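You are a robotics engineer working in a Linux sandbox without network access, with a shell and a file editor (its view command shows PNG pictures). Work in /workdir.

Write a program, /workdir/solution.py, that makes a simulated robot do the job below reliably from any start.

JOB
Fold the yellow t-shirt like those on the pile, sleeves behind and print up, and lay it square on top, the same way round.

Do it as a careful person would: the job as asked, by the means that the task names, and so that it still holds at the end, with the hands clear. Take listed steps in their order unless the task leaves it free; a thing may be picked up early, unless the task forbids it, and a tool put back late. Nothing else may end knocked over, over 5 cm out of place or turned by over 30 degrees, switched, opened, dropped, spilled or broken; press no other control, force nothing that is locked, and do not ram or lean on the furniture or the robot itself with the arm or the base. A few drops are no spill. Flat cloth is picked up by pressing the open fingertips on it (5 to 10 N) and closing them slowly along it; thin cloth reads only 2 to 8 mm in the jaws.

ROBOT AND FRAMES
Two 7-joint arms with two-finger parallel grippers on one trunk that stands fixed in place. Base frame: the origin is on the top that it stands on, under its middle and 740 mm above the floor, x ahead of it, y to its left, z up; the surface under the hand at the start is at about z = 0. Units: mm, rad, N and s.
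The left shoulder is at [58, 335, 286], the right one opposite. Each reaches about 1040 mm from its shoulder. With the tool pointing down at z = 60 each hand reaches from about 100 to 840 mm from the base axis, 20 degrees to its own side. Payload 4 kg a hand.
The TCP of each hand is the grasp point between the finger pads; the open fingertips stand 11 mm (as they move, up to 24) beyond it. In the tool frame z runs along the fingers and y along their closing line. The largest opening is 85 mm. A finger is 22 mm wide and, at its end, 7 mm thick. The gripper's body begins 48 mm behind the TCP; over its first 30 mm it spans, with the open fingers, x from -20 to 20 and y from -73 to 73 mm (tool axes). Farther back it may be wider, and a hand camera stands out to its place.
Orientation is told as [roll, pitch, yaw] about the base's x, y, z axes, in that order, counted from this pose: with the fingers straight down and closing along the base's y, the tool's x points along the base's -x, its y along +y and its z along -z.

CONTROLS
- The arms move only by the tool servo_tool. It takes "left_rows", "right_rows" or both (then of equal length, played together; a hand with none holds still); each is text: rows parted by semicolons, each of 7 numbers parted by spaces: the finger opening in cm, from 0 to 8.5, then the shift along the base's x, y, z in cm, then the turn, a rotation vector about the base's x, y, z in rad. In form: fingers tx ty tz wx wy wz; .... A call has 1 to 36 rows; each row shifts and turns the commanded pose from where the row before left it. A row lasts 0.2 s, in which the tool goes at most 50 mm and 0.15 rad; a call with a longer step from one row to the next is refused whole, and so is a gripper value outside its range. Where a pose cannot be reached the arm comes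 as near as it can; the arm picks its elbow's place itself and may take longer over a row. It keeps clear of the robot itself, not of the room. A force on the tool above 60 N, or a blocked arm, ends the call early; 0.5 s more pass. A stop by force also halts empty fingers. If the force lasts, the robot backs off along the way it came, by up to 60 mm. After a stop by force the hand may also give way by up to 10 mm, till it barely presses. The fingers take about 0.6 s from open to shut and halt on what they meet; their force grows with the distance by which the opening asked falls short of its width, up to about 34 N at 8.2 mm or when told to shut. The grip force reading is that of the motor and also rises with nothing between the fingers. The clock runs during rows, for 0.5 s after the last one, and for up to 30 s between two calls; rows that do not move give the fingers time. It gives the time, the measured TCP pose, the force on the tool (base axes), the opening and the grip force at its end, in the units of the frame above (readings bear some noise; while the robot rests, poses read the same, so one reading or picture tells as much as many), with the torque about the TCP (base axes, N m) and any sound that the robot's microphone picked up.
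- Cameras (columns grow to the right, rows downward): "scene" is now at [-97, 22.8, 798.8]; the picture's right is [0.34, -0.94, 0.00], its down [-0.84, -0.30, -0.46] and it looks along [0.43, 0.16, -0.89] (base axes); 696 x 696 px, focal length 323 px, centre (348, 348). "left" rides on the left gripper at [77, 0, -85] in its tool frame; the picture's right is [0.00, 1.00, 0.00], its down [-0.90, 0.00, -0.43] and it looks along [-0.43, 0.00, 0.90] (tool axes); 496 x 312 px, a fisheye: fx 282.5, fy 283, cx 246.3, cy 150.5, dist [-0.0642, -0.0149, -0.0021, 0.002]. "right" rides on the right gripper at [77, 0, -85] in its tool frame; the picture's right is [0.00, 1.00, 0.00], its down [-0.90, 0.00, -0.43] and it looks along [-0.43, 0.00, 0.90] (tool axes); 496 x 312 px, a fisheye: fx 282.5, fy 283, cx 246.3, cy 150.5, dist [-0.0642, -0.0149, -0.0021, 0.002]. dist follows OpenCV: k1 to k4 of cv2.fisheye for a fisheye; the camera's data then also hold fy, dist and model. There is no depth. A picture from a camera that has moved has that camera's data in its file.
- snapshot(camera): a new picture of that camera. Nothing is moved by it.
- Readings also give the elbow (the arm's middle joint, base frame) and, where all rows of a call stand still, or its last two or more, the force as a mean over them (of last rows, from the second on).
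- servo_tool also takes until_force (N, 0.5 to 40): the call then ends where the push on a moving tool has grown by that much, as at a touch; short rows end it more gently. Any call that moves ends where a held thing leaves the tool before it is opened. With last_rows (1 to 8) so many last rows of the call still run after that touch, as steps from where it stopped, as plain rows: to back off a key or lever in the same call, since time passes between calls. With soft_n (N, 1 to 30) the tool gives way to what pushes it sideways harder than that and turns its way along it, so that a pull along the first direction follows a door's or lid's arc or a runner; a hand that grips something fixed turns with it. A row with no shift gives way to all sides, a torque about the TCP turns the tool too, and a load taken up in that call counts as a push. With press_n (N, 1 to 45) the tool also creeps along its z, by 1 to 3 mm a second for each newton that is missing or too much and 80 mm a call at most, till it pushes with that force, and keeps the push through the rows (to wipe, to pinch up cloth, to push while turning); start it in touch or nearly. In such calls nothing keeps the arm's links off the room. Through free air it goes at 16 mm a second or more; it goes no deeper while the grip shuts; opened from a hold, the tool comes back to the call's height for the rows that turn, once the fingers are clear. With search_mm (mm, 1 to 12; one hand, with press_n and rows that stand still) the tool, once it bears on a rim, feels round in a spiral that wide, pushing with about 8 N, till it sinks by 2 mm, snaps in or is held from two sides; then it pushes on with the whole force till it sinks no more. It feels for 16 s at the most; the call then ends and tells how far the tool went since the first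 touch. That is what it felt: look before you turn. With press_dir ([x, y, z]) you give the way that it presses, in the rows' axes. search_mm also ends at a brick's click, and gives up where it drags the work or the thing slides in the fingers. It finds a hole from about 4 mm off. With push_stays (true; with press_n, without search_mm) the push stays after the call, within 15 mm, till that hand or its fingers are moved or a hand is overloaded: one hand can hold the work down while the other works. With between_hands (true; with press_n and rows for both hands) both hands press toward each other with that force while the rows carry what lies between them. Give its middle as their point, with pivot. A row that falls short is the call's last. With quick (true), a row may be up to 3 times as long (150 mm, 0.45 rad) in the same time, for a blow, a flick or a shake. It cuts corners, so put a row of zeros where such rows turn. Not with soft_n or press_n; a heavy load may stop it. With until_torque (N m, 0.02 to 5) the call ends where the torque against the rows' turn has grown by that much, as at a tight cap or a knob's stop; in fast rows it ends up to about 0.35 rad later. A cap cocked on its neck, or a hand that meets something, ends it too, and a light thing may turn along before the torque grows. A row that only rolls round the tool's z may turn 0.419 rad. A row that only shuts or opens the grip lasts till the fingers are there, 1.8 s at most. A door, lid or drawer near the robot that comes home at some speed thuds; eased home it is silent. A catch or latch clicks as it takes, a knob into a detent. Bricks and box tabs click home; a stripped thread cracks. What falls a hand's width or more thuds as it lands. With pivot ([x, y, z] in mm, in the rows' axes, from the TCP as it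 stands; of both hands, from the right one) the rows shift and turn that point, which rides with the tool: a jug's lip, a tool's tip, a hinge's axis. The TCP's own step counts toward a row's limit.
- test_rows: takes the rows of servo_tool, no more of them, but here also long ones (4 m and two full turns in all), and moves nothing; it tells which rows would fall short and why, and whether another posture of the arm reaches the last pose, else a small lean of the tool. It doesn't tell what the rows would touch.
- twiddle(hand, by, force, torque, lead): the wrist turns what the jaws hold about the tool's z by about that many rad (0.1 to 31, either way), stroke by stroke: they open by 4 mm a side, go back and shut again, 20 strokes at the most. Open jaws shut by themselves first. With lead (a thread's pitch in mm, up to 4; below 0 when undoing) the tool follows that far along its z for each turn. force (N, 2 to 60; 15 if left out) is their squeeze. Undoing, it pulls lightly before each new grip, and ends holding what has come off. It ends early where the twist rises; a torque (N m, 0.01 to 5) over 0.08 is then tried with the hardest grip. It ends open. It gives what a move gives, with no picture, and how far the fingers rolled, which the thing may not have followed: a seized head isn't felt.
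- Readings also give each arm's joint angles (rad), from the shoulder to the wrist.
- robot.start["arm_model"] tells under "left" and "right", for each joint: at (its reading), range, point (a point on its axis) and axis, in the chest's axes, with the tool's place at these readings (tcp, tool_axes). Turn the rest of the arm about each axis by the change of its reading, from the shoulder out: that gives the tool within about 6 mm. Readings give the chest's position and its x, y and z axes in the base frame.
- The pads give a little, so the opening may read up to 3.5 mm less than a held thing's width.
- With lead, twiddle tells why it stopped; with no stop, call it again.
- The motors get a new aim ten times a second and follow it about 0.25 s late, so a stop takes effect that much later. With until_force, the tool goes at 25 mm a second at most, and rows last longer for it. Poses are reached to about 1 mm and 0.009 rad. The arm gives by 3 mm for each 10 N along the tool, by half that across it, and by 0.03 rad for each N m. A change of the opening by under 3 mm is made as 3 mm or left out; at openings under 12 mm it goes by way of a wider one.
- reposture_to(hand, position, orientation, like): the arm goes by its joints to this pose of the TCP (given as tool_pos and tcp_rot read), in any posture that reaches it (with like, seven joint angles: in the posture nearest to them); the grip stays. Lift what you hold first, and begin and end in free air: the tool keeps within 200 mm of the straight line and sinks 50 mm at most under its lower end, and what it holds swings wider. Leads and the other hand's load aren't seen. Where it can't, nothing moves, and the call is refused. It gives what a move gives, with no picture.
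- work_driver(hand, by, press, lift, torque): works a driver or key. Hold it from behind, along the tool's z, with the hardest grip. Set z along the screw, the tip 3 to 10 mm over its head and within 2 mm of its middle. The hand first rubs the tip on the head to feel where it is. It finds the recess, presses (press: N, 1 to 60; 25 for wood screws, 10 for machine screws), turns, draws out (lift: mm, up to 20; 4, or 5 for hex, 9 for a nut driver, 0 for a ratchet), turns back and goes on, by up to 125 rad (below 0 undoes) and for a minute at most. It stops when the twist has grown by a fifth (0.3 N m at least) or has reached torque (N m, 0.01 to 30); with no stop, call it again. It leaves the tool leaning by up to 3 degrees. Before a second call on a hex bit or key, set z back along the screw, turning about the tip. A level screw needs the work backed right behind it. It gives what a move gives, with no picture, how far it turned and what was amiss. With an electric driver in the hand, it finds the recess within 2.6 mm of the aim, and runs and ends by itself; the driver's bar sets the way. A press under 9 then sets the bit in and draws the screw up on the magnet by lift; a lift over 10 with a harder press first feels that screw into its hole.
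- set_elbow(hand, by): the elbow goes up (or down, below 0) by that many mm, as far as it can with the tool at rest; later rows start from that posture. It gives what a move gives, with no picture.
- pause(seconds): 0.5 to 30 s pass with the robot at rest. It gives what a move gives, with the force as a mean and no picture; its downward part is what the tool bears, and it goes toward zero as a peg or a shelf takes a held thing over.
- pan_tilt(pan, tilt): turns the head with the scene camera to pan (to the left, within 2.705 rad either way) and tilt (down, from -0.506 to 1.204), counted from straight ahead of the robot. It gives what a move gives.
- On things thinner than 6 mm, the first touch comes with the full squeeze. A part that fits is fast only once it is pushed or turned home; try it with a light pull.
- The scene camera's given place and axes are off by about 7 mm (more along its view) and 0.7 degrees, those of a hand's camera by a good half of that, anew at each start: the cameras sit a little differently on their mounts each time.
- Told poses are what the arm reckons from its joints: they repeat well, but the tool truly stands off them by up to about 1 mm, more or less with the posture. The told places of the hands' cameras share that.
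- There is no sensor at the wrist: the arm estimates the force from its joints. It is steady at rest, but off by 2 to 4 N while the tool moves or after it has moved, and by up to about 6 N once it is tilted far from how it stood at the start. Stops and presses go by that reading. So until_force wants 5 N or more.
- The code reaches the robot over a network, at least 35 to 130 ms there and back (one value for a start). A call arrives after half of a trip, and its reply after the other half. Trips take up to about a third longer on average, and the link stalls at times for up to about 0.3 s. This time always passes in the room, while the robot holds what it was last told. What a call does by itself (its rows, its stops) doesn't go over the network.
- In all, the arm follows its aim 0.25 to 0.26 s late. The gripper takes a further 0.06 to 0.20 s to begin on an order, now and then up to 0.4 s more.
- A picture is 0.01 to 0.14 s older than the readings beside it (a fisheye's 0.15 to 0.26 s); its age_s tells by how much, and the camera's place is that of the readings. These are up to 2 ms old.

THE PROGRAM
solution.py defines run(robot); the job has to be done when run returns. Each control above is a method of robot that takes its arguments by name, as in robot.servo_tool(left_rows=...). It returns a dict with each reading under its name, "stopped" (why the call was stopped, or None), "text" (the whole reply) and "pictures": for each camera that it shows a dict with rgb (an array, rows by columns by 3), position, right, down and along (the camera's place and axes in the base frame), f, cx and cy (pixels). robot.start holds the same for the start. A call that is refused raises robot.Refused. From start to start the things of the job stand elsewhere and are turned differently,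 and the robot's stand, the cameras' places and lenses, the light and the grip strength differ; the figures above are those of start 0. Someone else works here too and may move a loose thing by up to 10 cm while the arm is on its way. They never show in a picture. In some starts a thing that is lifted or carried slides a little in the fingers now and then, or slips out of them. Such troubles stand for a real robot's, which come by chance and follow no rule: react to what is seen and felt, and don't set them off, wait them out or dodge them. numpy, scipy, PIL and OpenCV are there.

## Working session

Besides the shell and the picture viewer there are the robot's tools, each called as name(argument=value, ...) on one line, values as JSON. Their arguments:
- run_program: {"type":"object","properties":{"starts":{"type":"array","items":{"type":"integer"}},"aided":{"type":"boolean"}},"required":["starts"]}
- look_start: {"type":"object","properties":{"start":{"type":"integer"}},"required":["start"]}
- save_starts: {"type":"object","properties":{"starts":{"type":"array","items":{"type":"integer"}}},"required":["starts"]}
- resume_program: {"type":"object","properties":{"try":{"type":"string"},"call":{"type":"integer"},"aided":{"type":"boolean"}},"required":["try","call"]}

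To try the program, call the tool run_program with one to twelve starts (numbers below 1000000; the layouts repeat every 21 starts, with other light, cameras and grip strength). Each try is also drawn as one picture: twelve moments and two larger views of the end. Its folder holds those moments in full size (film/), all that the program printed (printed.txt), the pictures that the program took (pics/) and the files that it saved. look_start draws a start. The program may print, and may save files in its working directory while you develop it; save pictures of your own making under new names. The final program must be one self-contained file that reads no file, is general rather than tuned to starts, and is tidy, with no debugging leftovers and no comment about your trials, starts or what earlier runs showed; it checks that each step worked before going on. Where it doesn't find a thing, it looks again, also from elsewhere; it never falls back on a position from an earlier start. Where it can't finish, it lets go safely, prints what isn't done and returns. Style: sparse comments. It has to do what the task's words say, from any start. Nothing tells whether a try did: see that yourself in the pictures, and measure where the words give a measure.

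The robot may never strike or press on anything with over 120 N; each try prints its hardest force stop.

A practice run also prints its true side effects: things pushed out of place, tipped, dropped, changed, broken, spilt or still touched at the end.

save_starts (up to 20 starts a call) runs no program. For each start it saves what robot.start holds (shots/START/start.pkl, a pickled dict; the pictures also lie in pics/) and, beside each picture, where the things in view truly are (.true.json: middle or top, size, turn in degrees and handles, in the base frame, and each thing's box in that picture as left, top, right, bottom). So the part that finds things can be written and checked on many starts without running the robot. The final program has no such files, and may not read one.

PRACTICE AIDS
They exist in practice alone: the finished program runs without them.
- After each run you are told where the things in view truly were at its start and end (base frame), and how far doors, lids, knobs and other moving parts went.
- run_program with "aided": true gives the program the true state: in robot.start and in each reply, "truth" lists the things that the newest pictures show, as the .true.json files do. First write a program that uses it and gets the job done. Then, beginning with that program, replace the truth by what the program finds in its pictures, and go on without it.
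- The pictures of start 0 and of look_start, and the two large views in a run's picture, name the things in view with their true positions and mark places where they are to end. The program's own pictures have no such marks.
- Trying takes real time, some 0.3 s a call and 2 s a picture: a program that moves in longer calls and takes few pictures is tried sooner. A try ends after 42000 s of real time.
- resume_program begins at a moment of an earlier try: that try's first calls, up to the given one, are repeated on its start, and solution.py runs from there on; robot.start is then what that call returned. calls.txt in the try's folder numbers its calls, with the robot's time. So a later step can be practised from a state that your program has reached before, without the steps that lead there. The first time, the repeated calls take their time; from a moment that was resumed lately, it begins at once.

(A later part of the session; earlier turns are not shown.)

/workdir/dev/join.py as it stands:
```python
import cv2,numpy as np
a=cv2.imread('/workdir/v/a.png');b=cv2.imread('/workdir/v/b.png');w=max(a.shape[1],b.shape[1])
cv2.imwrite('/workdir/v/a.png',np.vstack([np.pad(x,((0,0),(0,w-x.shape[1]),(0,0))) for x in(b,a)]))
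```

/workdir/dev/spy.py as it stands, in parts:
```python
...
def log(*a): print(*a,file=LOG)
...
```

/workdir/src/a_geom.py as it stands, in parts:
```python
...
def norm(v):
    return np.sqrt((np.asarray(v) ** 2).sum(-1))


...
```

```bash
cd /workdir; python3 dev/sum.py 018 520; grep -h RESULT runs/018*/log.txt | cut -c1-230; python3 dev/show.py -0.85 6 runs/018_start*/*_end.pkl && cp v/a.png v/b.png; python3 dev/show.py -0.85 6 $(for f in runs/018_start*/*_end.pkl; do ls $(dirname $f)/*_shirt.pkl | tail -1; done) $(for f in runs/018_start*/*_end.pkl; do ls $(dirname $f)/*_shirt.pkl | tail -2 | head -1; done); python3 dev/join.py
```

```text
21 #02t0 #03T1 #04H6 #05[FFGS0 1 45 2 ]|F0 #06F0 #07G6 #08S2  R:09_end astray 16 out 28  t 250.8 real 1615
22 #02t0 #03T0 #04T1 #05H7 #06H2 #07[FFGS0 1 10 14 ]|F0 #08F1 ee#09G10 eee#10S11 {[140](right hand): blocked (upper arm on something outside); }#11t0 #12T0 #13T0 #14H4 e#15H8 #16[FFGS1 0 5 38 ]|F1 #17F1 #18G5 #19S4  R:20_end astray 33 out 42  t 702.4 real 4158
23 #02t0 #03T1 #04T1 #05H11 #06H4 e#07[FFGS0 1 12 1 ]|F0 #08F1 #09G11 eee<the pinch came up empty>#10T10 e#11T1 #12H66 #13H13 eee#14H12 eee#15T2 #16T0 #17H6 eee t 696.5 real 3841
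24 #02t0 #03T1 #04H10 e#05[FFGS2 2 2 11 ]|F2 #06F2 #07G2 #08S8  R:09_end astray 21 out 39  t 290.3 real 1805
25 #02t0 #03T3 #04T0 #05H9 #06[FFGS2 2 4 x NO]H5 #07[FFGS1 1 1 x NO]H11 eee#08[FFGS1 1 1 x NO]H8 eee#09[FFGS1 1 1 x NO]H5 ee#10H9 #11[FFGS1 1 3 x NO]H6 #12[FFGS1 0 3 x NO]H2 #13[FFGS0 0 4 x NO]H5 #14[FFGS1 1 2 4 ]|F1 #15F1 #16<a side did not fold straight>#17T2  t 718.8 real 3712
26 #02t0 #03T1 eee#04T1 e#05T4 #06T2 e#07H2 e#08H5 #09[FFGS2 2 4 1 ]|F2 #10F2 e#11G4 #12S1  R:13_end astray 21 out 40  t 400.0 real 3316
28 #02t0 e#03T0 #04T1 #05H4 ee#06[FFGS0 0 13 10 ]|F0 #07<a side did not fold straight>#08T3 #09T1 e{[121](right hand): the held thing left the tool; the commande}#10T4 e#11T2 e#12T1 ee{[173](right hand): the held thing left the tool; the commande}#13T1 #14T3 #15H4 #16H9 eee t 590.2 real 3458
30 #02t0 #03T0 #04T7 #05T8 e#06T3 #07H8 #08H2 #09[FFGS2 1 6 7 ]|F2 #10F1 #11<a side did not fold straight>#12T0 #13T1 #14T1 #15H8 #16H2 #17[FFGS0 1 5 7 ]|F0 #18F1 #19<a side did not fold straight> t 690.3 real 3672
33 #02t3 e#03T7 #04H4 ee#05[FFGS1 0 48 1 ]|F1 #06F1 #07G8 eee<the pinch came up empty>#08T2 e#09T1 e#10H0 #11H3 #12H5 #13T2 e#14T2 #15H2 e#16H6 ee#17[FFGS1 0 40 1 ]|F1 #18F0 #19G6 #20S0  R:21_end astray 21 out 35  t 731.2 real 4184
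36 #02t2 e#03T7 #04T3 #05H2 #06H5 #07[FFGS0 6 1 x NO]H2 #08H1 #09H2 #10T3 eee#11H5 #12[FFGS0 1 11 2 ]|F0 #13F1 #14G12 eee<the pinch came up empty>#15T2 #16T1 #17T6  t 686.5 real 3720
37 #02t0 #03T0 #04T1 #05H5 #06H4 #07H9 #08[FFGS1 0 8 13 ]|F1 #09F0 #10<a side did not fold straight>#11T0 #12T1 e#13H10 #14H61 #15H4 #16T3 e#17T1  t 659.6 real 3566
40 #02t0 #03T4 e#04T2 #05T2 e#06H3 #07H2 #08H3 #09[FFGS1 1 4 5 ]|F1 #10F1 #11G1 #12S9  R:13_end astray 35 out 33  t 538.0 real 2996
== RESULT 09_end astray 16 out 28 [7.6 5.5] 3.5 box [[-108, 76], [78, 99], [92, -102], [-81, -118]] own [[41, 79], [-87, 55], [11, 22], [-34, 22]] neck [-22, 97] top 85.0
== RESULT 20_end astray 33 out 42 [ 7.8 -8. ] 8.5 box [[114, 75], [91, -118], [-77, -105], [-112, 97]] own [[93, 96], [-117, 89], [-1, 34], [73, 1]] neck [25, 84] top 73.0
== RESULT 09_end astray 21 out 39 [-5.7  8. ] 9.5 box [[-105, 95], [98, 101], [93, -104], [-93, -104]] own [[94, 86], [-112, 61], [-51, 25], [-6, 22]] neck [4, 107] top 75.0
== RESULT 13_end astray 21 out 40 [-17.  -10.3] 0.5 box [[-141, 68], [116, 83], [94, -107], [-104, -114]] own [[89, 90], [-132, 69], [12, -20], [-12, -4]] neck [-17, 94] top 76.0
== RESULT 21_end astray 21 out 35 [-7.8 -3.2] -4.5 box [[97, 83], [93, -102], [-103, -114], [-114, 89]] own [[89, 87], [-103, 89], [18, 6], [71, 7]] neck [-12, 94] top 79.0
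== RESULT 13_end astray 35 out 33 [14.   6.3] 8.5 box [[95, 93], [98, -114], [-90, -107], [-87, 89]] own [[102, 78], [-93, 70], [-37, 42], [45, 11]] neck [6, 97] top 75.0
```

View /workdir/v/a.png

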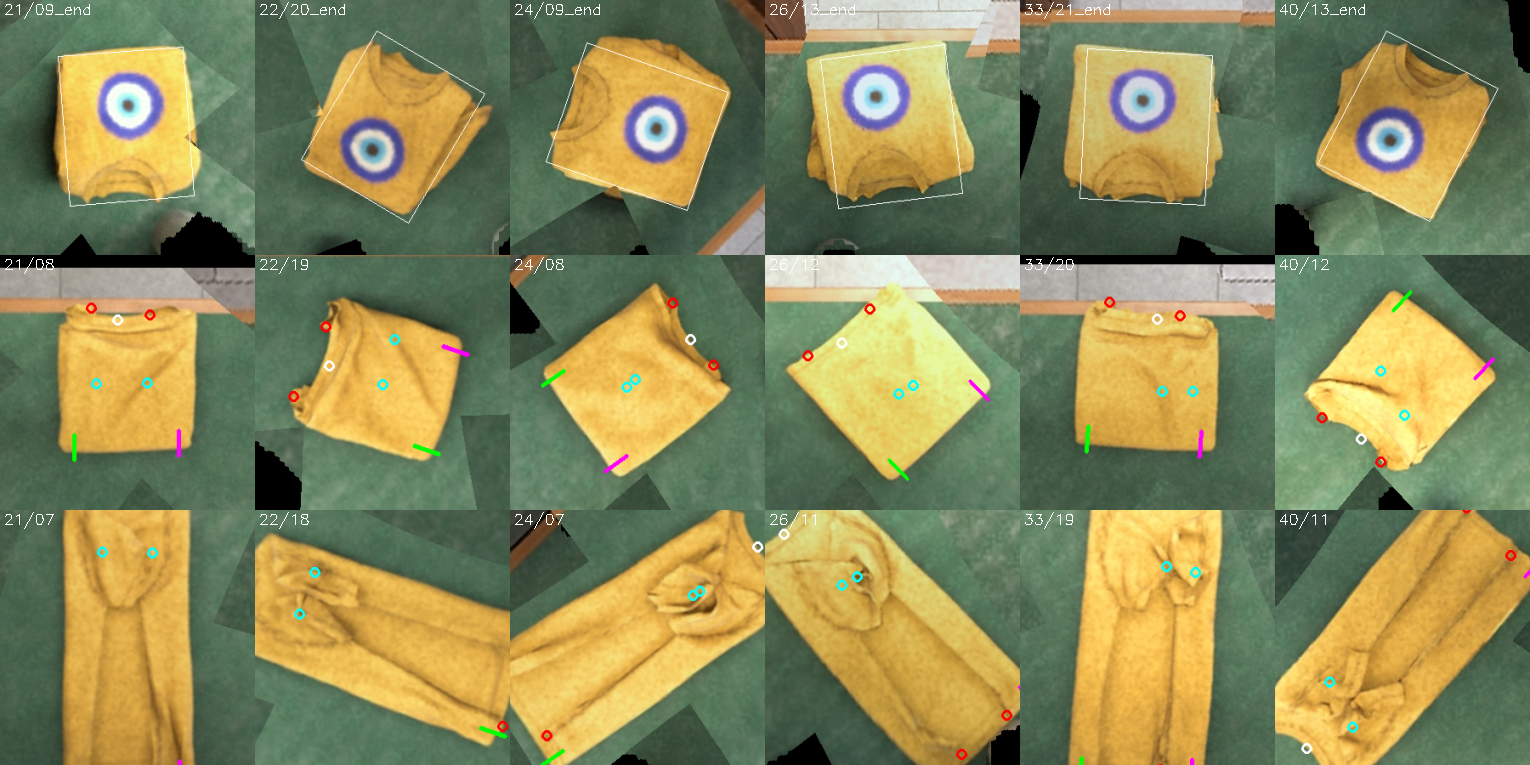

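```bash
cd /workdir && cat > dev/pinches.py <<'E'
import sys,re,glob,numpy as np
R=[]
pat=r'([lr]):\[([^\]]*)\] y(\S+) q7 \S+ l\[([^\]]*)\] el\d+ w(\S+) F(\d+)'
for d in glob.glob(f'/workdir/runs/{sys.argv[1]}_start*'):
    prev={};kind='';n=0
    for l in open(d+'/log.txt'):
        if l.startswith('== ') and l.split()[1] in('t1','t2','hem','side_folds','half_folds','stackings'): kind=l.split()[1]
        if l.startswith('PLAN'): n=0
        if not l.startswith('  ['): continue
        cur={m[0]:(np.array(m[1].split(),float),float(m[2]),np.array(m[3].split(),float),float(m[4]),float(m[5])) for m in re.findall(pat,l)}
        if re.search(r' \d+p ',l):
            for h,(p,y,le,w,F) in cur.items():
                if w>20: continue
                inw=p[:2]-prev[h][0][:2]; yaw=y+np.arctan2(p[1]-(330 if h=='l' else -330),p[0]-60); c=np.array([-np.sin(yaw),np.cos(yaw)]); c*=np.sign(c@inw)
                R.append((d.split('start')[1],l.split()[0],kind,h,n,le@c,abs(le@[c[1],-c[0]]),prev[h][0][2],p[2],F,w,np.linalg.norm(inw),*p[:2]))
            n+=1
        prev.update(cur)
A=np.array([r[4:] for r in R]); first=A[:,0]==0; weak=A[:,6]<1.85
print('n',first.sum(),'weak',(weak&first).sum(),'retries',(~first).sum(),(weak&~first).sum())
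print('tip(+ = pointing inward, outer finger low) rows; along cols')
for lo,hi in((-2,-.45),(-.45,-.25),(-.25,-.08),(-.08,.08),(.08,.25),(.25,.45),(.45,2)):
    print(f'{lo:5}..{hi:5}',*[f"{(m&weak).sum():2}/{m.sum():3}" for a,b in((0,.15),(.15,.35),(.35,2)) for m in [first&(A[:,1]>=lo)&(A[:,1]<hi)&(A[:,2]>=a)&(A[:,2]<b)]])
for k in sorted({r[2] for r in R}): m=first&np.array([r[2]==k for r in R]); print(k,(m&weak).sum(),m.sum(),end='; ')
print()
if len(sys.argv)>2:
  for r in R:
    if r[10]<1.85 and r[4]==0: print(*r[:4],'tip %.2f al %.2f z %d>%d F%d w%.1f sh%d'%r[5:12],'@%d,%d'%r[12:])
E
python3 dev/pinches.py 014; python3 dev/pinches.py 018 v
```

```text
n 167 weak 29 retries 0 0
tip(+ = pointing inward, outer finger low) rows; along cols
   -2..-0.45  0/  0  0/  0  0/  0
-0.45..-0.25  1/  1  0/  1  3/  4
-0.25..-0.08  4/ 10  2/  8  1/  6
-0.08.. 0.08 15/120  0/  4  3/ 12
 0.08.. 0.25  0/  0  0/  1  0/  0
 0.25.. 0.45  0/  0  0/  0  0/  0
 0.45..    2  0/  0  0/  0  0/  0
half_folds 3 10; hem 16 56; side_folds 0 20; stackings 1 6; t1 1 15; t2 8 60; 
n 317 weak 44 retries 62 30
tip(+ = pointing inward, outer finger low) rows; along cols
   -2..-0.45  0/  0  2/  2  3/  3
-0.45..-0.25  2/  4  1/  3  2/  2
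-0.25..-0.08  2/ 16  4/ 16  6/ 12
-0.08.. 0.08 21/222  1/ 21  0/ 12
 0.08.. 0.25  0/  2  0/  2  0/  0
 0.25.. 0.45  0/  0  0/  0  0/  0
 0.45..    2  0/  0  0/  0  0/  0
half_folds 4 20; hem 16 102; side_folds 2 58; stackings 0 14; t1 3 13; t2 19 110; 
22 [103] side_folds r tip 0.00 al 0.00 z 7>3 F10 w0.0 sh15 @504,76
22 [119] half_folds r tip -0.51 al 0.25 z 18>6 F8 w0.0 sh15 @543,371
22 [200] hem r tip -0.24 al 0.34 z 14>7 F9 w1.5 sh14 @89,219
33 [17] t1 r tip -0.21 al 0.35 z 14>6 F8 w0.0 sh15 @51,209
33 [48] hem l tip 0.00 al 0.00 z 7>2 F11 w1.5 sh19 @205,94
33 [97] half_folds l tip -0.38 al 0.11 z 16>7 F2 w0.0 sh18 @73,83
33 [114] t2 l tip -0.09 al 0.04 z 10>4 F7 w0.0 sh17 @78,89
33 [130] t2 l tip -0.08 al 0.39 z 11>7 F10 w1.5 sh16 @64,-197
33 [193] t2 l tip -0.22 al 0.20 z 12>5 F8 w1.5 sh18 @79,134
33 [223] hem l tip 0.00 al 0.00 z 7>2 F11 w1.5 sh18 @471,-32
33 [223] hem r tip 0.00 al 0.00 z 7>2 F9 w1.5 sh17 @190,66
33 [241] hem r tip -0.17 al 0.15 z 14>5 F13 w1.5 sh17 @91,-130
24 [43] hem l tip 0.00 al 0.00 z 7>2 F9 w1.6 sh16 @132,-97
23 [76] hem l tip -0.08 al 0.29 z 10>4 F11 w1.6 sh17 @136,96
23 [120] half_folds r tip -0.48 al 0.36 z 22>9 F5 w0.0 sh18 @373,473
23 [136] t2 l tip 0.00 al 0.00 z 6>4 F12 w1.6 sh15 @524,433
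23 [182] hem r tip -0.50 al 0.60 z 21>10 F4 w0.0 sh19 @555,434
23 [200] hem r tip -0.43 al 0.65 z 22>10 F6 w0.0 sh18 @546,442
23 [247] hem r tip -0.24 al 0.32 z 15>5 F7 w0.0 sh15 @405,371
36 [29] t1 r tip -0.20 al 0.23 z 13>7 F10 w1.7 sh15 @159,321
36 [188] t2 l tip 0.00 al 0.00 z 7>4 F10 w1.1 sh17 @454,189
36 [188] t2 r tip -0.26 al 0.31 z 16>6 F6 w0.0 sh19 @105,-145
36 [263] half_folds r tip -0.47 al 0.62 z 23>10 F8 w0.0 sh17 @135,-65
30 [57] t2 l tip -0.17 al 0.62 z 15>9 F10 w1.7 sh17 @186,326
26 [28] t2 r tip 0.00 al 0.00 z 7>1 F12 w0.0 sh15 @458,-483
26 [45] t2 r tip 0.00 al 0.00 z 7>2 F9 w1.6 sh18 @413,-490
26 [74] t2 l tip 0.00 al 0.00 z 8>2 F12 w1.6 sh18 @174,52
26 [91] hem l tip 0.00 al 0.00 z 8>2 F11 w1.6 sh17 @456,-32
26 [148] side_folds r tip -0.16 al 0.42 z 13>7 F10 w0.0 sh16 @164,79
25 [114] hem l tip -0.46 al 0.19 z 18>4 F4 w0.0 sh18 @120,194
25 [140] hem l tip -0.41 al 0.01 z 16>4 F7 w0.0 sh18 @119,183
25 [167] hem l tip -0.15 al 0.49 z 16>8 F10 w1.2 sh16 @116,184
28 [17] t1 l tip 0.00 al 0.00 z 6>4 F10 w1.6 sh15 @326,150
28 [60] hem l tip 0.00 al 0.00 z 7>2 F9 w1.6 sh15 @501,415
28 [118] t2 l tip 0.00 al 0.00 z 7>4 F12 w0.0 sh16 @217,546
28 [136] t2 l tip 0.00 al 0.00 z 7>3 F10 w1.6 sh16 @220,546
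28 [152] t2 l tip 0.00 al 0.00 z 8>3 F11 w1.6 sh17 @220,541
28 [168] t2 l tip -0.05 al 0.09 z 10>4 F10 w1.6 sh18 @222,539
28 [168] t2 r tip -0.00 al 0.14 z 9>5 F9 w0.0 sh16 @69,168
28 [235] hem r tip -0.35 al 0.82 z 20>10 F8 w0.0 sh13 @566,392
37 [153] t2 r tip 0.00 al 0.00 z 8>4 F12 w0.0 sh19 @342,-48
37 [222] t2 l tip -0.20 al 0.40 z 15>7 F10 w1.5 sh15 @529,322
40 [46] t2 l tip 0.00 al 0.00 z 7>3 F12 w1.6 sh18 @252,-50
40 [88] t2 l tip -0.06 al 0.08 z 10>4 F11 w1.6 sh14 @557,124
```

```bash
cd /workdir; R=runs/018_start; python3 dev/show.py 0.53 5 ${R}25/{14,15,16}_shirt.pkl ${R}28/{06,07}_shirt.pkl ${R}30/{09,10,11}_shirt.pkl ${R}37/{09,10}_shirt.pkl ${R}30/{17,18,19}_shirt.pkl ${R}40/{09,10}_shirt.pkl; grep -h -A1 -E 'SHIRT (16)' ${R}25/log.txt | grep fit;  grep -h -A1 -E 'SHIRT (07)' ${R}28/log.txt | grep fit; grep -h -A1 -E 'SHIRT (11|19)' ${R}30/log.txt | grep fit; grep -A4 'stackings' ${R}25/log.txt | grep -E 'PLAN|test' | head -4 | cut -c1-330;  grep -B1 'STOPPED' ${R}22/log.txt | cut -c1-200
```

```text
  fit [516.1 -11. ] 141.1 miss -4..5
  fit [442.3 462.5] -108.0 miss -8..4
  fit [464.1 394.4] -120.6 miss -3..2
  fit [482.8 363.4] -127.6 miss -2..2
PLAN call 69 cpu 0.8 l [ 54.2 209.6] -> [109.5 244.3] maxlean 0.56 pinchlean [-0.2  0.5] r [194.3 -47.8] -> [280.7   6.5] maxlean 0.12 pinchlean [0. 0.] costs [2.]
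PLAN call 70 cpu 1.1 l [269.8 341.3] -> [215.7 307.3] maxlean 0.53 pinchlean [-0.2  0.4] r [449.4 112.6] -> [343.9  46.2] maxlean 0.12 pinchlean [0. 0.] costs [1.6]
  [71] test: right hand would fall short: row 11 (row 11: the arm would meet the robot's body; short by 80.0 mm and 0.122 rad; another posture of the arm reaches the last pose)
  [72] test: right hand would fall short: rows (row 10: the arm would meet the robot's body; short by 8.0 mm and 0.017 rad; another posture of the arm reaches the last pose)
  [139] t=347.3 (2254) 10p l:[282 268   6] y-0.3 q7 0.7 l[-0.1 -0.2] el79 w7.7 F11 r:[413 188  10] y1.6 q7 1.5 l[-0.4  0.3] el162 w6.8 F11 
  [140] t=354.1 (2386) 33 l:[351 -81 179] y-1.2 q7 2.0 l[-0.1 -0.2] el174 w4.0 F3 r:[ 276 -220  180] y0.5 q7 1.0 l[-0.1  0.5] el136 w2.4 F1 STOPPED stopped in row 29 (right hand): the arm was blocked 
```

View /workdir/v/a.png

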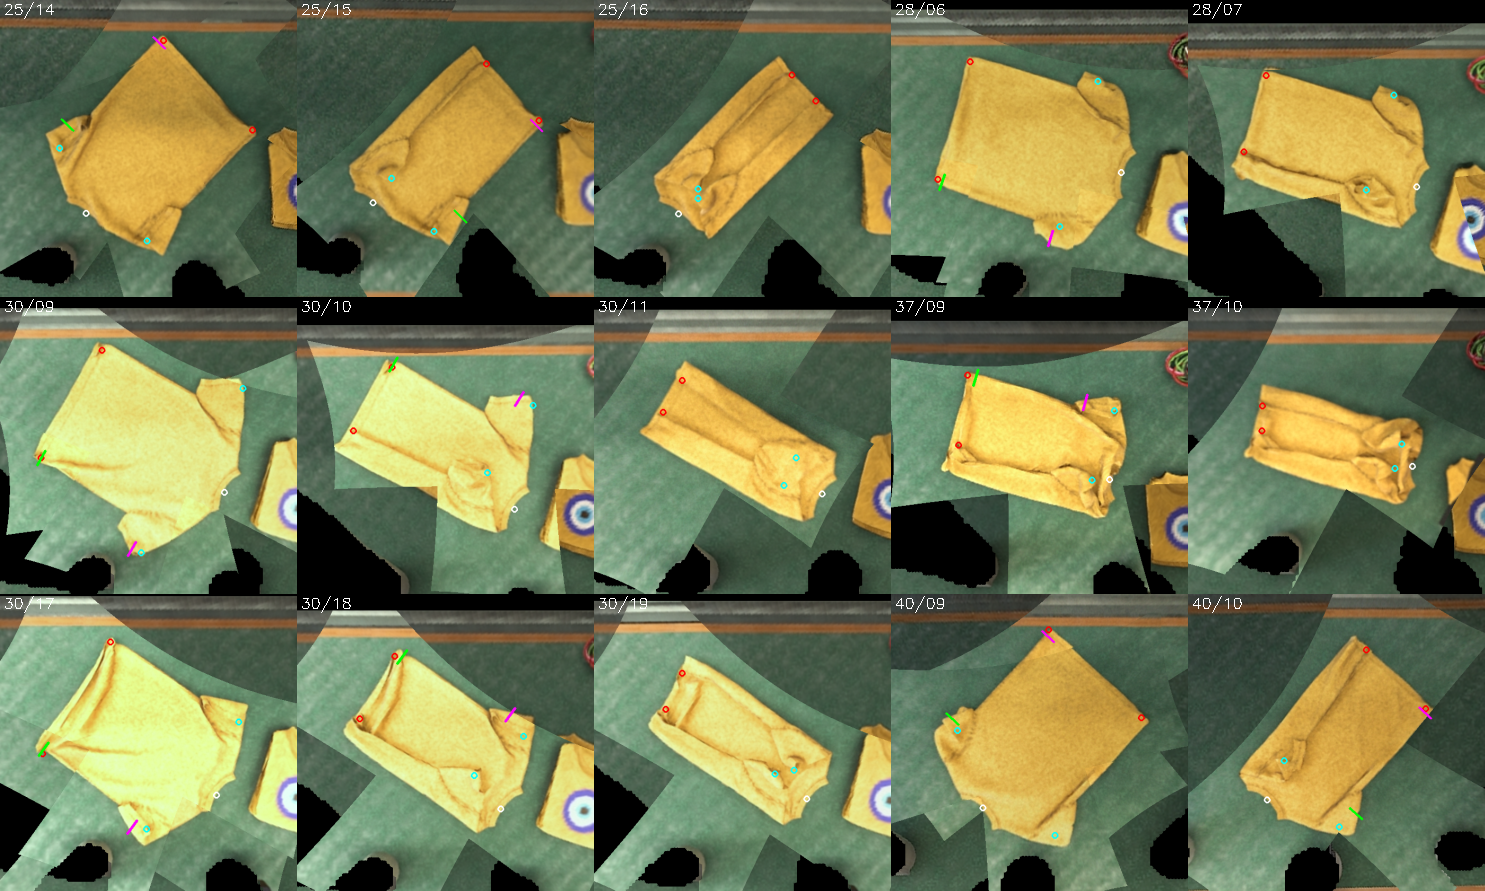

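```bash
cd /workdir && R=runs/018_start; python3 dev/show.py 0.45 6 ${R}30/0[3-8]_shirt.pkl ${R}37/0[3-8]_shirt.pkl ${R}36/{04,05,06,08,09,10}_shirt.pkl ${R}40/0[3-8]_shirt.pkl ${R}26/0[3-8]_shirt.pkl
```

```text
(no output)
```

View /workdir/v/a.png

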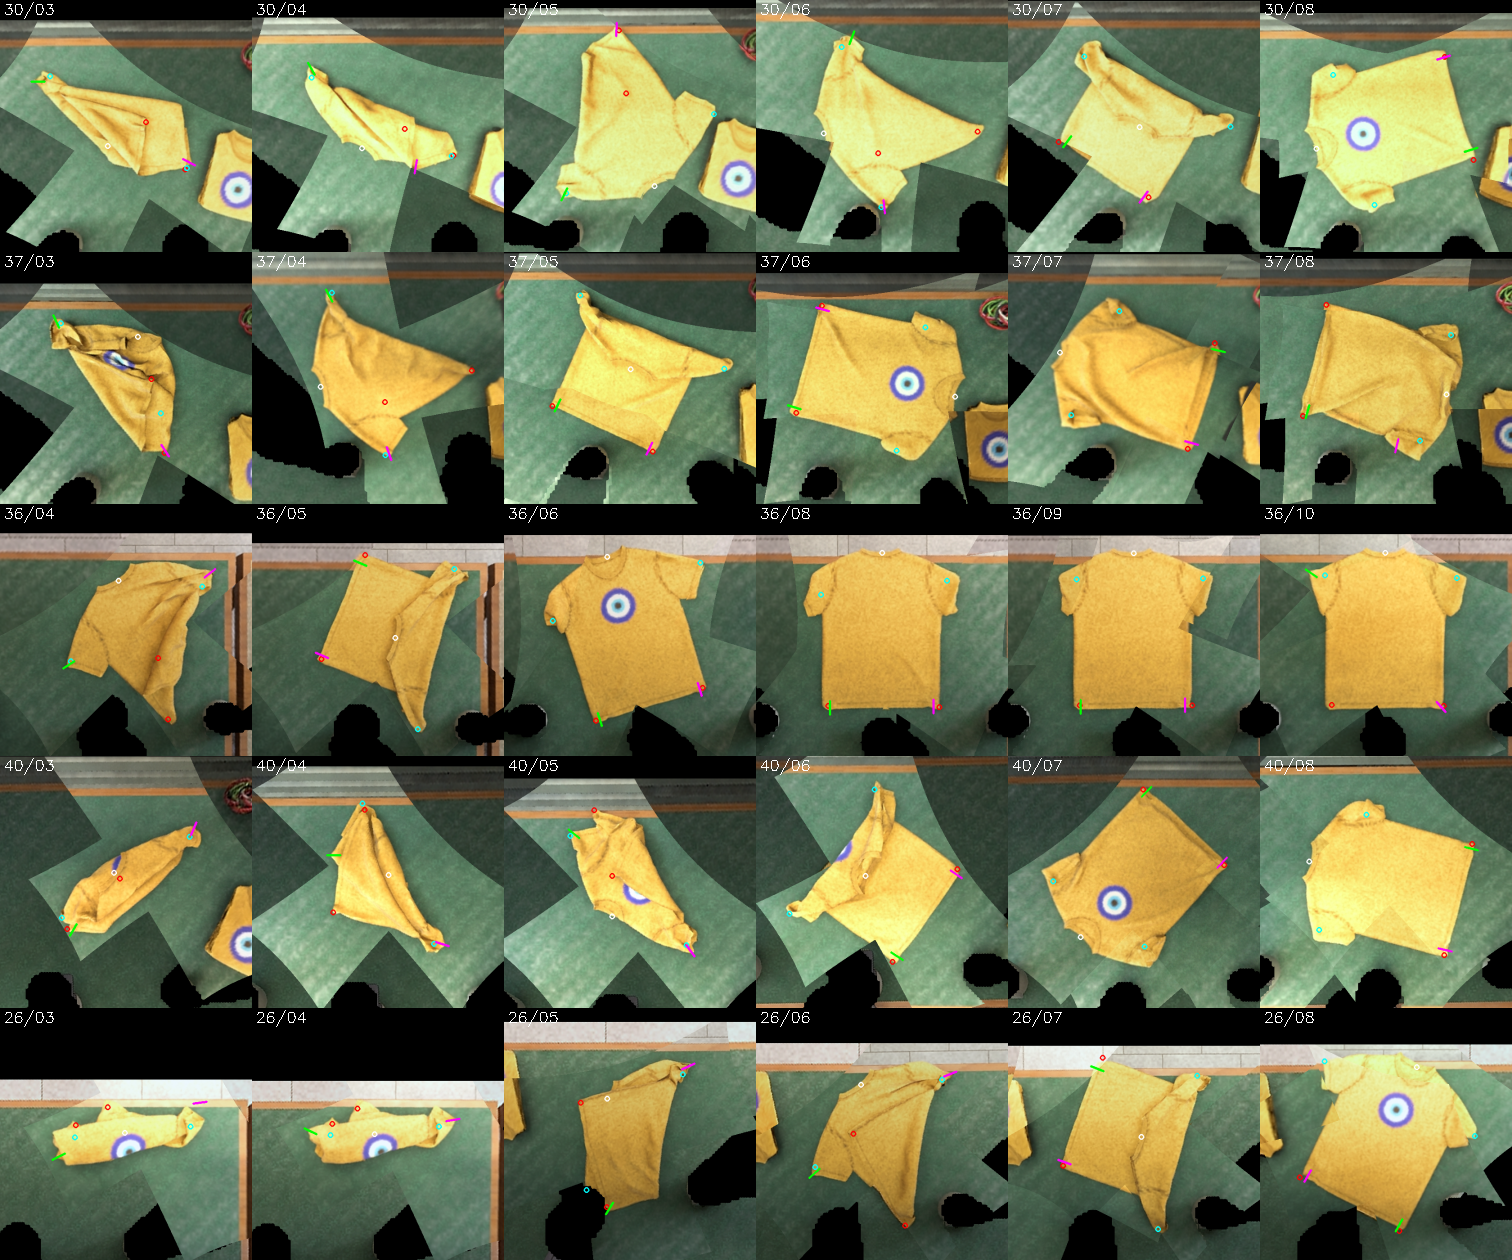

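```bash
cd /workdir && wc -l src/*.py && cat src/a_geom.py
```

```text
  349 src/a_geom.py
  135 src/b_room.py
  433 src/c_arms.py
  188 src/d_cloth.py
  382 src/e_job.py
 1487 total
"""Spread the crumpled t-shirt face down, fold it like those on the pile and lay it on top.

Lengths are in mm, in the base frame. A hand's pose is the array
[x, y, z of the fingertips, heading of the hand's camera side, lean x, lean y, opening],
where the lean is the way the fingers point, times their angle from straight down.
"""
import contextlib
import itertools

import cv2
import numpy as np
from scipy import ndimage, optimize
from scipy.spatial.transform import Rotation

HANDS = ("left", "right")
OTHER = {"left": "right", "right": "left"}
SENSE = {"left": -1, "right": 1}
SHOULDER = {"left": np.array([60.0, 330.0, 286.0]), "right": np.array([60.0, -330.0, 286.0])}
UPPER_ARM, FOREARM, HAND, TIP = 421.0, 314.0, 334.0, 24.0
UP = np.array([0.0, 0.0, 1.0])

# The garment, as (u, v): across from its middle and up from its hem.
HALF_WIDTH, LENGTH = 155.0, 436.0
HALF_OUTLINE = np.array([(0, 0), (155, 0), (160, 259), (201, 255), (238, 332), (128, 395),
                         (63, 427), (50, 436), (25, 426), (0, 423)], float)
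OUTLINE = np.vstack([HALF_OUTLINE, HALF_OUTLINE[-2:0:-1] * (-1, 1)])
PRINT_RADIUS = 48.0
# A folded one, as (u, v) from the middle of its print.
PACK_HALF_WIDTH, PACK_FOLD, PACK_SHOULDER, PACK_TOP, PACK_HEIGHT = 92.0, -74.0, 128.0, 146.0, 21.0


class Setback(Exception):
    """A step did not work, but the job can be taken up again."""


class Stuck(Exception):
    """The job cannot be finished."""


# ---------------------------------------------------------------- geometry

def norm(v):
    return np.sqrt((np.asarray(v) ** 2).sum(-1))


def unit(v):
    return np.asarray(v) / (norm(v)[..., None] + 1e-9)


def dot(a, b):
    return (a * b).sum(-1)


def heading(v):
    return np.arctan2(v[..., 1], v[..., 0])


def way(angle):
    return np.stack([np.cos(angle), np.sin(angle)], -1)


def perp(v):
    return np.stack([-v[..., 1], v[..., 0]], -1)


def wrap(angle, period=2 * np.pi):
    return (angle + period / 2) % period - period / 2


def over(excess, scale):
    """Cost of going over a limit."""
    return (np.maximum(excess, 0) / scale) ** 2


def lifted(xy, z):
    xy = np.asarray(xy, float)
    return np.concatenate([xy, np.full(xy.shape[:-1] + (1,), float(z))], -1)


def grid(*axes):
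    return np.stack(np.meshgrid(*axes, indexing="ij"), -1).reshape(-1, len(axes))


def along_line(points, step):
    """Evenly spaced points on a polyline."""
    points = np.asarray(points, float)
    run = np.r_[0, np.cumsum(norm(np.diff(points, axis=0)))]
    at = np.arange(0, run[-1], step)
    return np.stack([np.interp(at, run, column) for column in points.T], -1)


def gap_to_segment(p, a, b):
    share = np.clip(dot(p - a, b - a) / (dot(b - a, b - a) + 1e-9), 0, 1)
    return norm(p - a - (b - a) * share[..., None])


class Frame:
    """A place and direction on the table, or an array of them; v runs toward the collar."""

    def __init__(self, origin, angle):
        self.origin, self.angle = np.asarray(origin, float), angle
        self.v = way(angle)
        self.u = perp(self.v)

    def __call__(self, u, v):
        return self.origin + self.u * u + self.v * v

    def __getitem__(self, index):
        return Frame(self.origin[index], self.angle[index])

    def world(self, uv):
        uv = np.asarray(uv, float)
        return self(uv[..., :1], uv[..., 1:])

    def local(self, xy):
        return np.stack([dot(xy - self.origin, self.u), dot(xy - self.origin, self.v)], -1)


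# ---------------------------------------------------------------- arm model

BALL_RADII = np.array([18, 28, 28, 26, 26, 42, 42, 42, 48, 44, 46, 68, 52, 52, 62, 50, 50], float)
FINGERS, CAMERA, WRIST, ELBOW, MOVING = 0, slice(3, 5), 8, 11, 13


def pose(xy, z, yaw, opening=0.0, lean=(0.0, 0.0)):
    return np.array([xy[0], xy[1], z, yaw, lean[0], lean[1], opening], float)


def azimuth(hand, xy):
    return heading(np.asarray(xy)[..., :2] - SHOULDER[hand][:2])


def tool_axes(p):
    angle = norm(p[..., 4:6])[..., None]
    toward, side = unit(p[..., 4:6]), way(p[..., 3])
    part = dot(side, toward)[..., None]
    x = np.concatenate([side + toward * part * (np.cos(angle) - 1), part * np.sin(angle)], -1)
    z = np.concatenate([toward * np.sin(angle), -np.cos(angle)], -1)
    return x, np.cross(z, x), z


def arm_balls(hand, p, sway=0.0):
    """Centres of the balls that stand for the arm, from the fingers down; the elbow sways from its highest place."""
    x, y, z = tool_axes(p)
    tip, shoulder = p[..., :3], SHOULDER[hand]
    wrist = tip - HAND * z
    span, out = norm(wrist - shoulder)[..., None], unit(wrist - shoulder)
    foot = (span ** 2 + UPPER_ARM ** 2 - FOREARM ** 2) / (2 * span)
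    rise = np.sqrt(np.maximum(UPPER_ARM ** 2 - foot ** 2, 0))
    elbow = shoulder + out * foot + unit(UP - out * out[..., 2:]) * rise + sway
    knuckle, camera = tip - 95 * z, tip - 122 * z + 80 * x
    balls = [tip - 30 * z, knuckle + 42 * y, knuckle - 42 * y, camera + 26 * y, camera - 26 * y,
             tip - 150 * z, tip - 210 * z, tip - 275 * z,
             wrist, (2 * wrist + elbow) / 3, (wrist + 2 * elbow) / 3,
             elbow, (2 * elbow + shoulder) / 3, (elbow + 2 * shoulder) / 3,
             shoulder, shoulder - 100 * UP, shoulder - 200 * UP]
    return np.stack(np.broadcast_arrays(*balls), -2)


def joint_cost(hand, p, balls):
    """How near a pose takes the joints to their ends."""
    wrist = balls[..., WRIST, :]
    span = wrist - SHOULDER[hand]
    bend = np.arccos(np.clip(dot(unit(wrist - balls[..., ELBOW, :]), unit(p[..., :3] - wrist)), -1, 1))
    return (over(norm(span) - 700, 9) + over(275 - norm(span), 8) + over(160 - norm(span[..., :2]), 12)
            + over(bend - 1.88, 0.04) + over(np.abs(p[..., 3] - heading(span)) - 2.55, 0.15))


def clash_cost(balls, others, radii):
    squares = ((balls[..., :MOVING, :] ** 2).sum(-1)[..., None] + (others ** 2).sum(-1)[..., None, :]
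               - 2 * balls[..., :MOVING, :] @ np.swapaxes(others, -1, -2))
    gaps = np.sqrt(np.maximum(squares, 0)) - BALL_RADII[:MOVING, None] - radii
    return over(20 - gaps.min((-1, -2)), 9)


class Chain:
    """An arm's joints. The robot turns them as little as it can, so their course can be foreseen."""

    def __init__(self, model, chest):
        self.at, self.limits = np.array(model["at"]), np.array(model["range"])
        self.points = np.array([*model["point"], model["tcp"]]) + chest
        self.axes, self.tool = unit(model["axis"]), np.array(model["tool_axes"])

    def place(self, joints):
        """A point on each joint and the TCP, the joints' axes, and the tool's axes."""
        turns = Rotation.from_rotvec(self.axes * (joints - self.at)[:, None]).as_matrix()
        turns = np.array(list(itertools.accumulate(turns, np.matmul)))
        links = (turns @ np.diff(self.points, axis=0)[..., None])[..., 0]
        return np.cumsum([self.points[0], *links], 0), (turns @ self.axes[..., None])[..., 0], self.tool @ turns[-1].T

    def course(self, joints, path):
        """The elbow's place and the strain on the joints at each node."""
        elbows, strain = [], []
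        for a, b in zip([path[0], *path], path):
            count = 1 + int(max(norm(b[:3] - a[:3]) / 35, norm(b[3:6] - a[3:6]) / 0.2))
            poses = np.vstack([np.linspace(a, b, count + 1)[1:], b])
            for p, goal in zip(poses, np.stack(tool_axes(poses), 1)):
                points, axes, tool = self.place(joints)
                miss = np.r_[(p[:3] - TIP * goal[2] - points[-1]) / 1000, np.cross(tool, goal).sum(0) / 2]
                effect = np.c_[np.cross(axes, points[-1] - points[:-1]) / 1000, axes]
                joints = joints + effect @ np.linalg.solve(effect.T @ effect + 1e-4 * np.eye(6), miss)
            elbows.append(points[3])
            strain.append(over(np.abs(joints - self.limits.mean(1)) - np.ptp(self.limits, axis=1) / 2 + 0.1, 0.03).sum())
        return np.array(elbows), np.array(strain)


# ---------------------------------------------------------------- pictures

FELT = np.array([-0.27, 0.23])


def project(camera, points):
    """Pixel columns and rows of points; the camera's place and axes may be arrays."""
    ray = points - np.asarray(camera["position"], float)
    x, y, z = (dot(ray, np.asarray(camera[axis], float)) for axis in ("right", "down", "along"))
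    off = np.hypot(x, y) + 1e-9
    angle = np.minimum(np.arctan2(off, z), 1.4)
    if camera.get("model") == "fisheye":
        radius = angle * (1 + sum(k * angle ** (2 * i + 2) for i, k in enumerate(camera["dist"])))
    else:
        radius = np.tan(angle)
    return (camera["cx"] + camera["f"] * radius * x / off,
            camera["cy"] + camera.get("fy", camera["f"]) * radius * y / off)


def in_sight(camera, column, row):
    """Inside the picture, and in a hand's picture not behind its open fingers."""
    rows, columns = camera["rgb"].shape[:2]
    inside = (column > 2) & (column < columns - 3) & (row > 2) & (row < rows - 3)
    if camera.get("model") == "fisheye":
        aside = np.abs(column - camera["cx"])
        inside &= (aside < 205) & ((row < camera["cy"] + 30) | (aside < 76))
    return inside


def unhidden(camera, points):
    """Which points are not behind the robot, given as rows of x, y, z, radius."""
    eye, robot = np.asarray(camera["position"], float), camera["robot"]
    reach = norm(robot[:, :3] - eye)
    cone = np.sqrt(1 - np.minimum((robot[:, 3] + 8) / reach, 0.9) ** 2)
    rays = points - eye
    return ~((unit(rays) @ unit(robot[:, :3] - eye).T > cone) & (norm(rays)[..., None] > reach - 50)).any(-1)


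def sharpness(camera, points):
    """How well a camera shows points of the table: 1 straight below it from 400 mm."""
    ray = np.asarray(camera["position"], float) - points
    return 400 * ray[..., 2] ** 2 / norm(ray) ** 3


def chroma(rgb):
    logs = np.log(rgb.astype(np.float32) + 4)
    return logs[..., 0] - logs[..., 1], logs[..., 1] - logs[..., 2]


def balanced(rgb):
    """The picture with its colour cast taken out, going by the felt."""
    red, green = chroma(rgb[::4, ::4])
    felt = (red < -0.12) & (green > 0) & (rgb[::4, ::4, 1] > 50)
    if felt.mean() < 0.03:
        return rgb
    gains = np.exp([FELT[0] - np.median(red[felt]), 0, np.median(green[felt]) - FELT[1]])
    return (rgb * gains / gains.max()).astype(np.uint8)


def disc(radius):
    return cv2.getStructuringElement(cv2.MORPH_ELLIPSE, (2 * int(radius) + 1,) * 2)


def pieces(mask, least):
    """The connected parts of a mask that have at least so many pixels, largest first."""
    _, labels, stats, _ = cv2.connectedComponentsWithStats(mask.astype(np.uint8))
    areas = stats[1:, cv2.CC_STAT_AREA]
    return [labels == i + 1 for i in np.argsort(-areas) if areas[i] >= least]


class TopView:
    """A level plane as seen from straight above, pieced together from pictures."""

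    def __init__(self, low, high, z, step):
        self.low, self.z, self.step = np.asarray(low, float), z, step
        xy = np.meshgrid(np.arange(low[0], high[0], step), np.arange(low[1], high[1], step))
        self.xy = np.stack(xy, -1).astype(np.float32)
        self.rgb = np.zeros(self.xy.shape[:2] + (3,), np.uint8)
        self.quality = np.zeros(self.xy.shape[:2], np.float32)
        self.bare = np.zeros(self.xy.shape[:2], bool)

    def add(self, camera, weight=1.0):
        points = lifted(self.xy, self.z)
        column, row = (a.astype(np.float32) for a in project(camera, points))
        skip = max(int(8 / self.step), 1)
        clear = cv2.resize(unhidden(camera, points[::skip, ::skip]).astype(np.uint8), self.quality.shape[::-1])
        quality = weight * sharpness(camera, points) * in_sight(camera, column, row) * clear
        better = quality > self.quality * 1.5
        rgb = cv2.remap(camera["rgb"], column, row, cv2.INTER_CUBIC)
        self.rgb[better], self.quality[better] = rgb[better], quality[better]
        self.bare |= (quality > 0.2) & (chroma(cv2.blur(rgb, (3, 3)))[0] < FELT[0] / 2)
        return better

    def pixel(self, xy):
        return (np.asarray(xy, float) - self.low) / self.step

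    def read(self, image, xy):
        where = self.pixel(xy)
        return ndimage.map_coordinates(image, [where[..., 1], where[..., 0]], np.float32, order=1, mode="nearest")

    def polygon(self, xy):
        mask = np.zeros(self.quality.shape, np.uint8)
        return cv2.fillPoly(mask, [np.round(self.pixel(xy)).astype(np.int32)], 1) > 0

    def grown(self, mask, by):
        return self.distance(mask) <= by

    def distance(self, mask):
        """Signed distance from a mask, below zero inside it."""
        inside = mask.astype(np.uint8)
        pixels = cv2.distanceTransform(1 - inside, cv2.DIST_L2, 5) - cv2.distanceTransform(inside, cv2.DIST_L2, 5)
        return self.step * np.clip(pixels, -1e4, 1e4)

    def colours(self):
        return chroma(cv2.GaussianBlur(self.rgb, (0, 0), max(0.6, 1.2 / self.step)))

    def yellow(self):
        red, green = self.colours()
        plain = (red > -0.07) & (green > 0.39) & (green - 1.3 * red > 0.28) & (self.rgb[..., 0] > 45)
        glaring = (self.rgb[..., :2].min(-1) > 212) & (green > 0.2) & (green - 2 * red > 0.2)
        return plain | glaring

    def blue(self):
        red, green = self.colours()
        return (green < -0.25) & (np.abs(red - 0.05) < 0.4) & (self.rgb[..., 2] > 60)

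    def hull(self, points):
        return self.polygon(cv2.convexHull(np.float32(points))[:, 0])

    def garments(self):
        """Yellow cloth together with its prints."""
        cloth = self.yellow()
        near = self.grown(cloth, 9)
        for ring in pieces(self.blue(), 120 / self.step ** 2):
            if near[ring].mean() > 0.15:
                cloth |= self.grown(self.hull(self.xy[ring]), 2)
        return cv2.morphologyEx(cloth.astype(np.uint8), cv2.MORPH_CLOSE, disc(2.6 / self.step)) > 0

    def footprint(self, place):
        """The garments at this place, less their flanks, which some picture shows to be felt."""
        solid = cv2.morphologyEx((self.garments() & ~self.bare).astype(np.uint8), cv2.MORPH_OPEN, disc(3 / self.step))
        near = norm(self.xy - place) < 80
        return ndimage.binary_fill_holes(sum((part for part in pieces(solid, 500) if part[near].any()), near))
```

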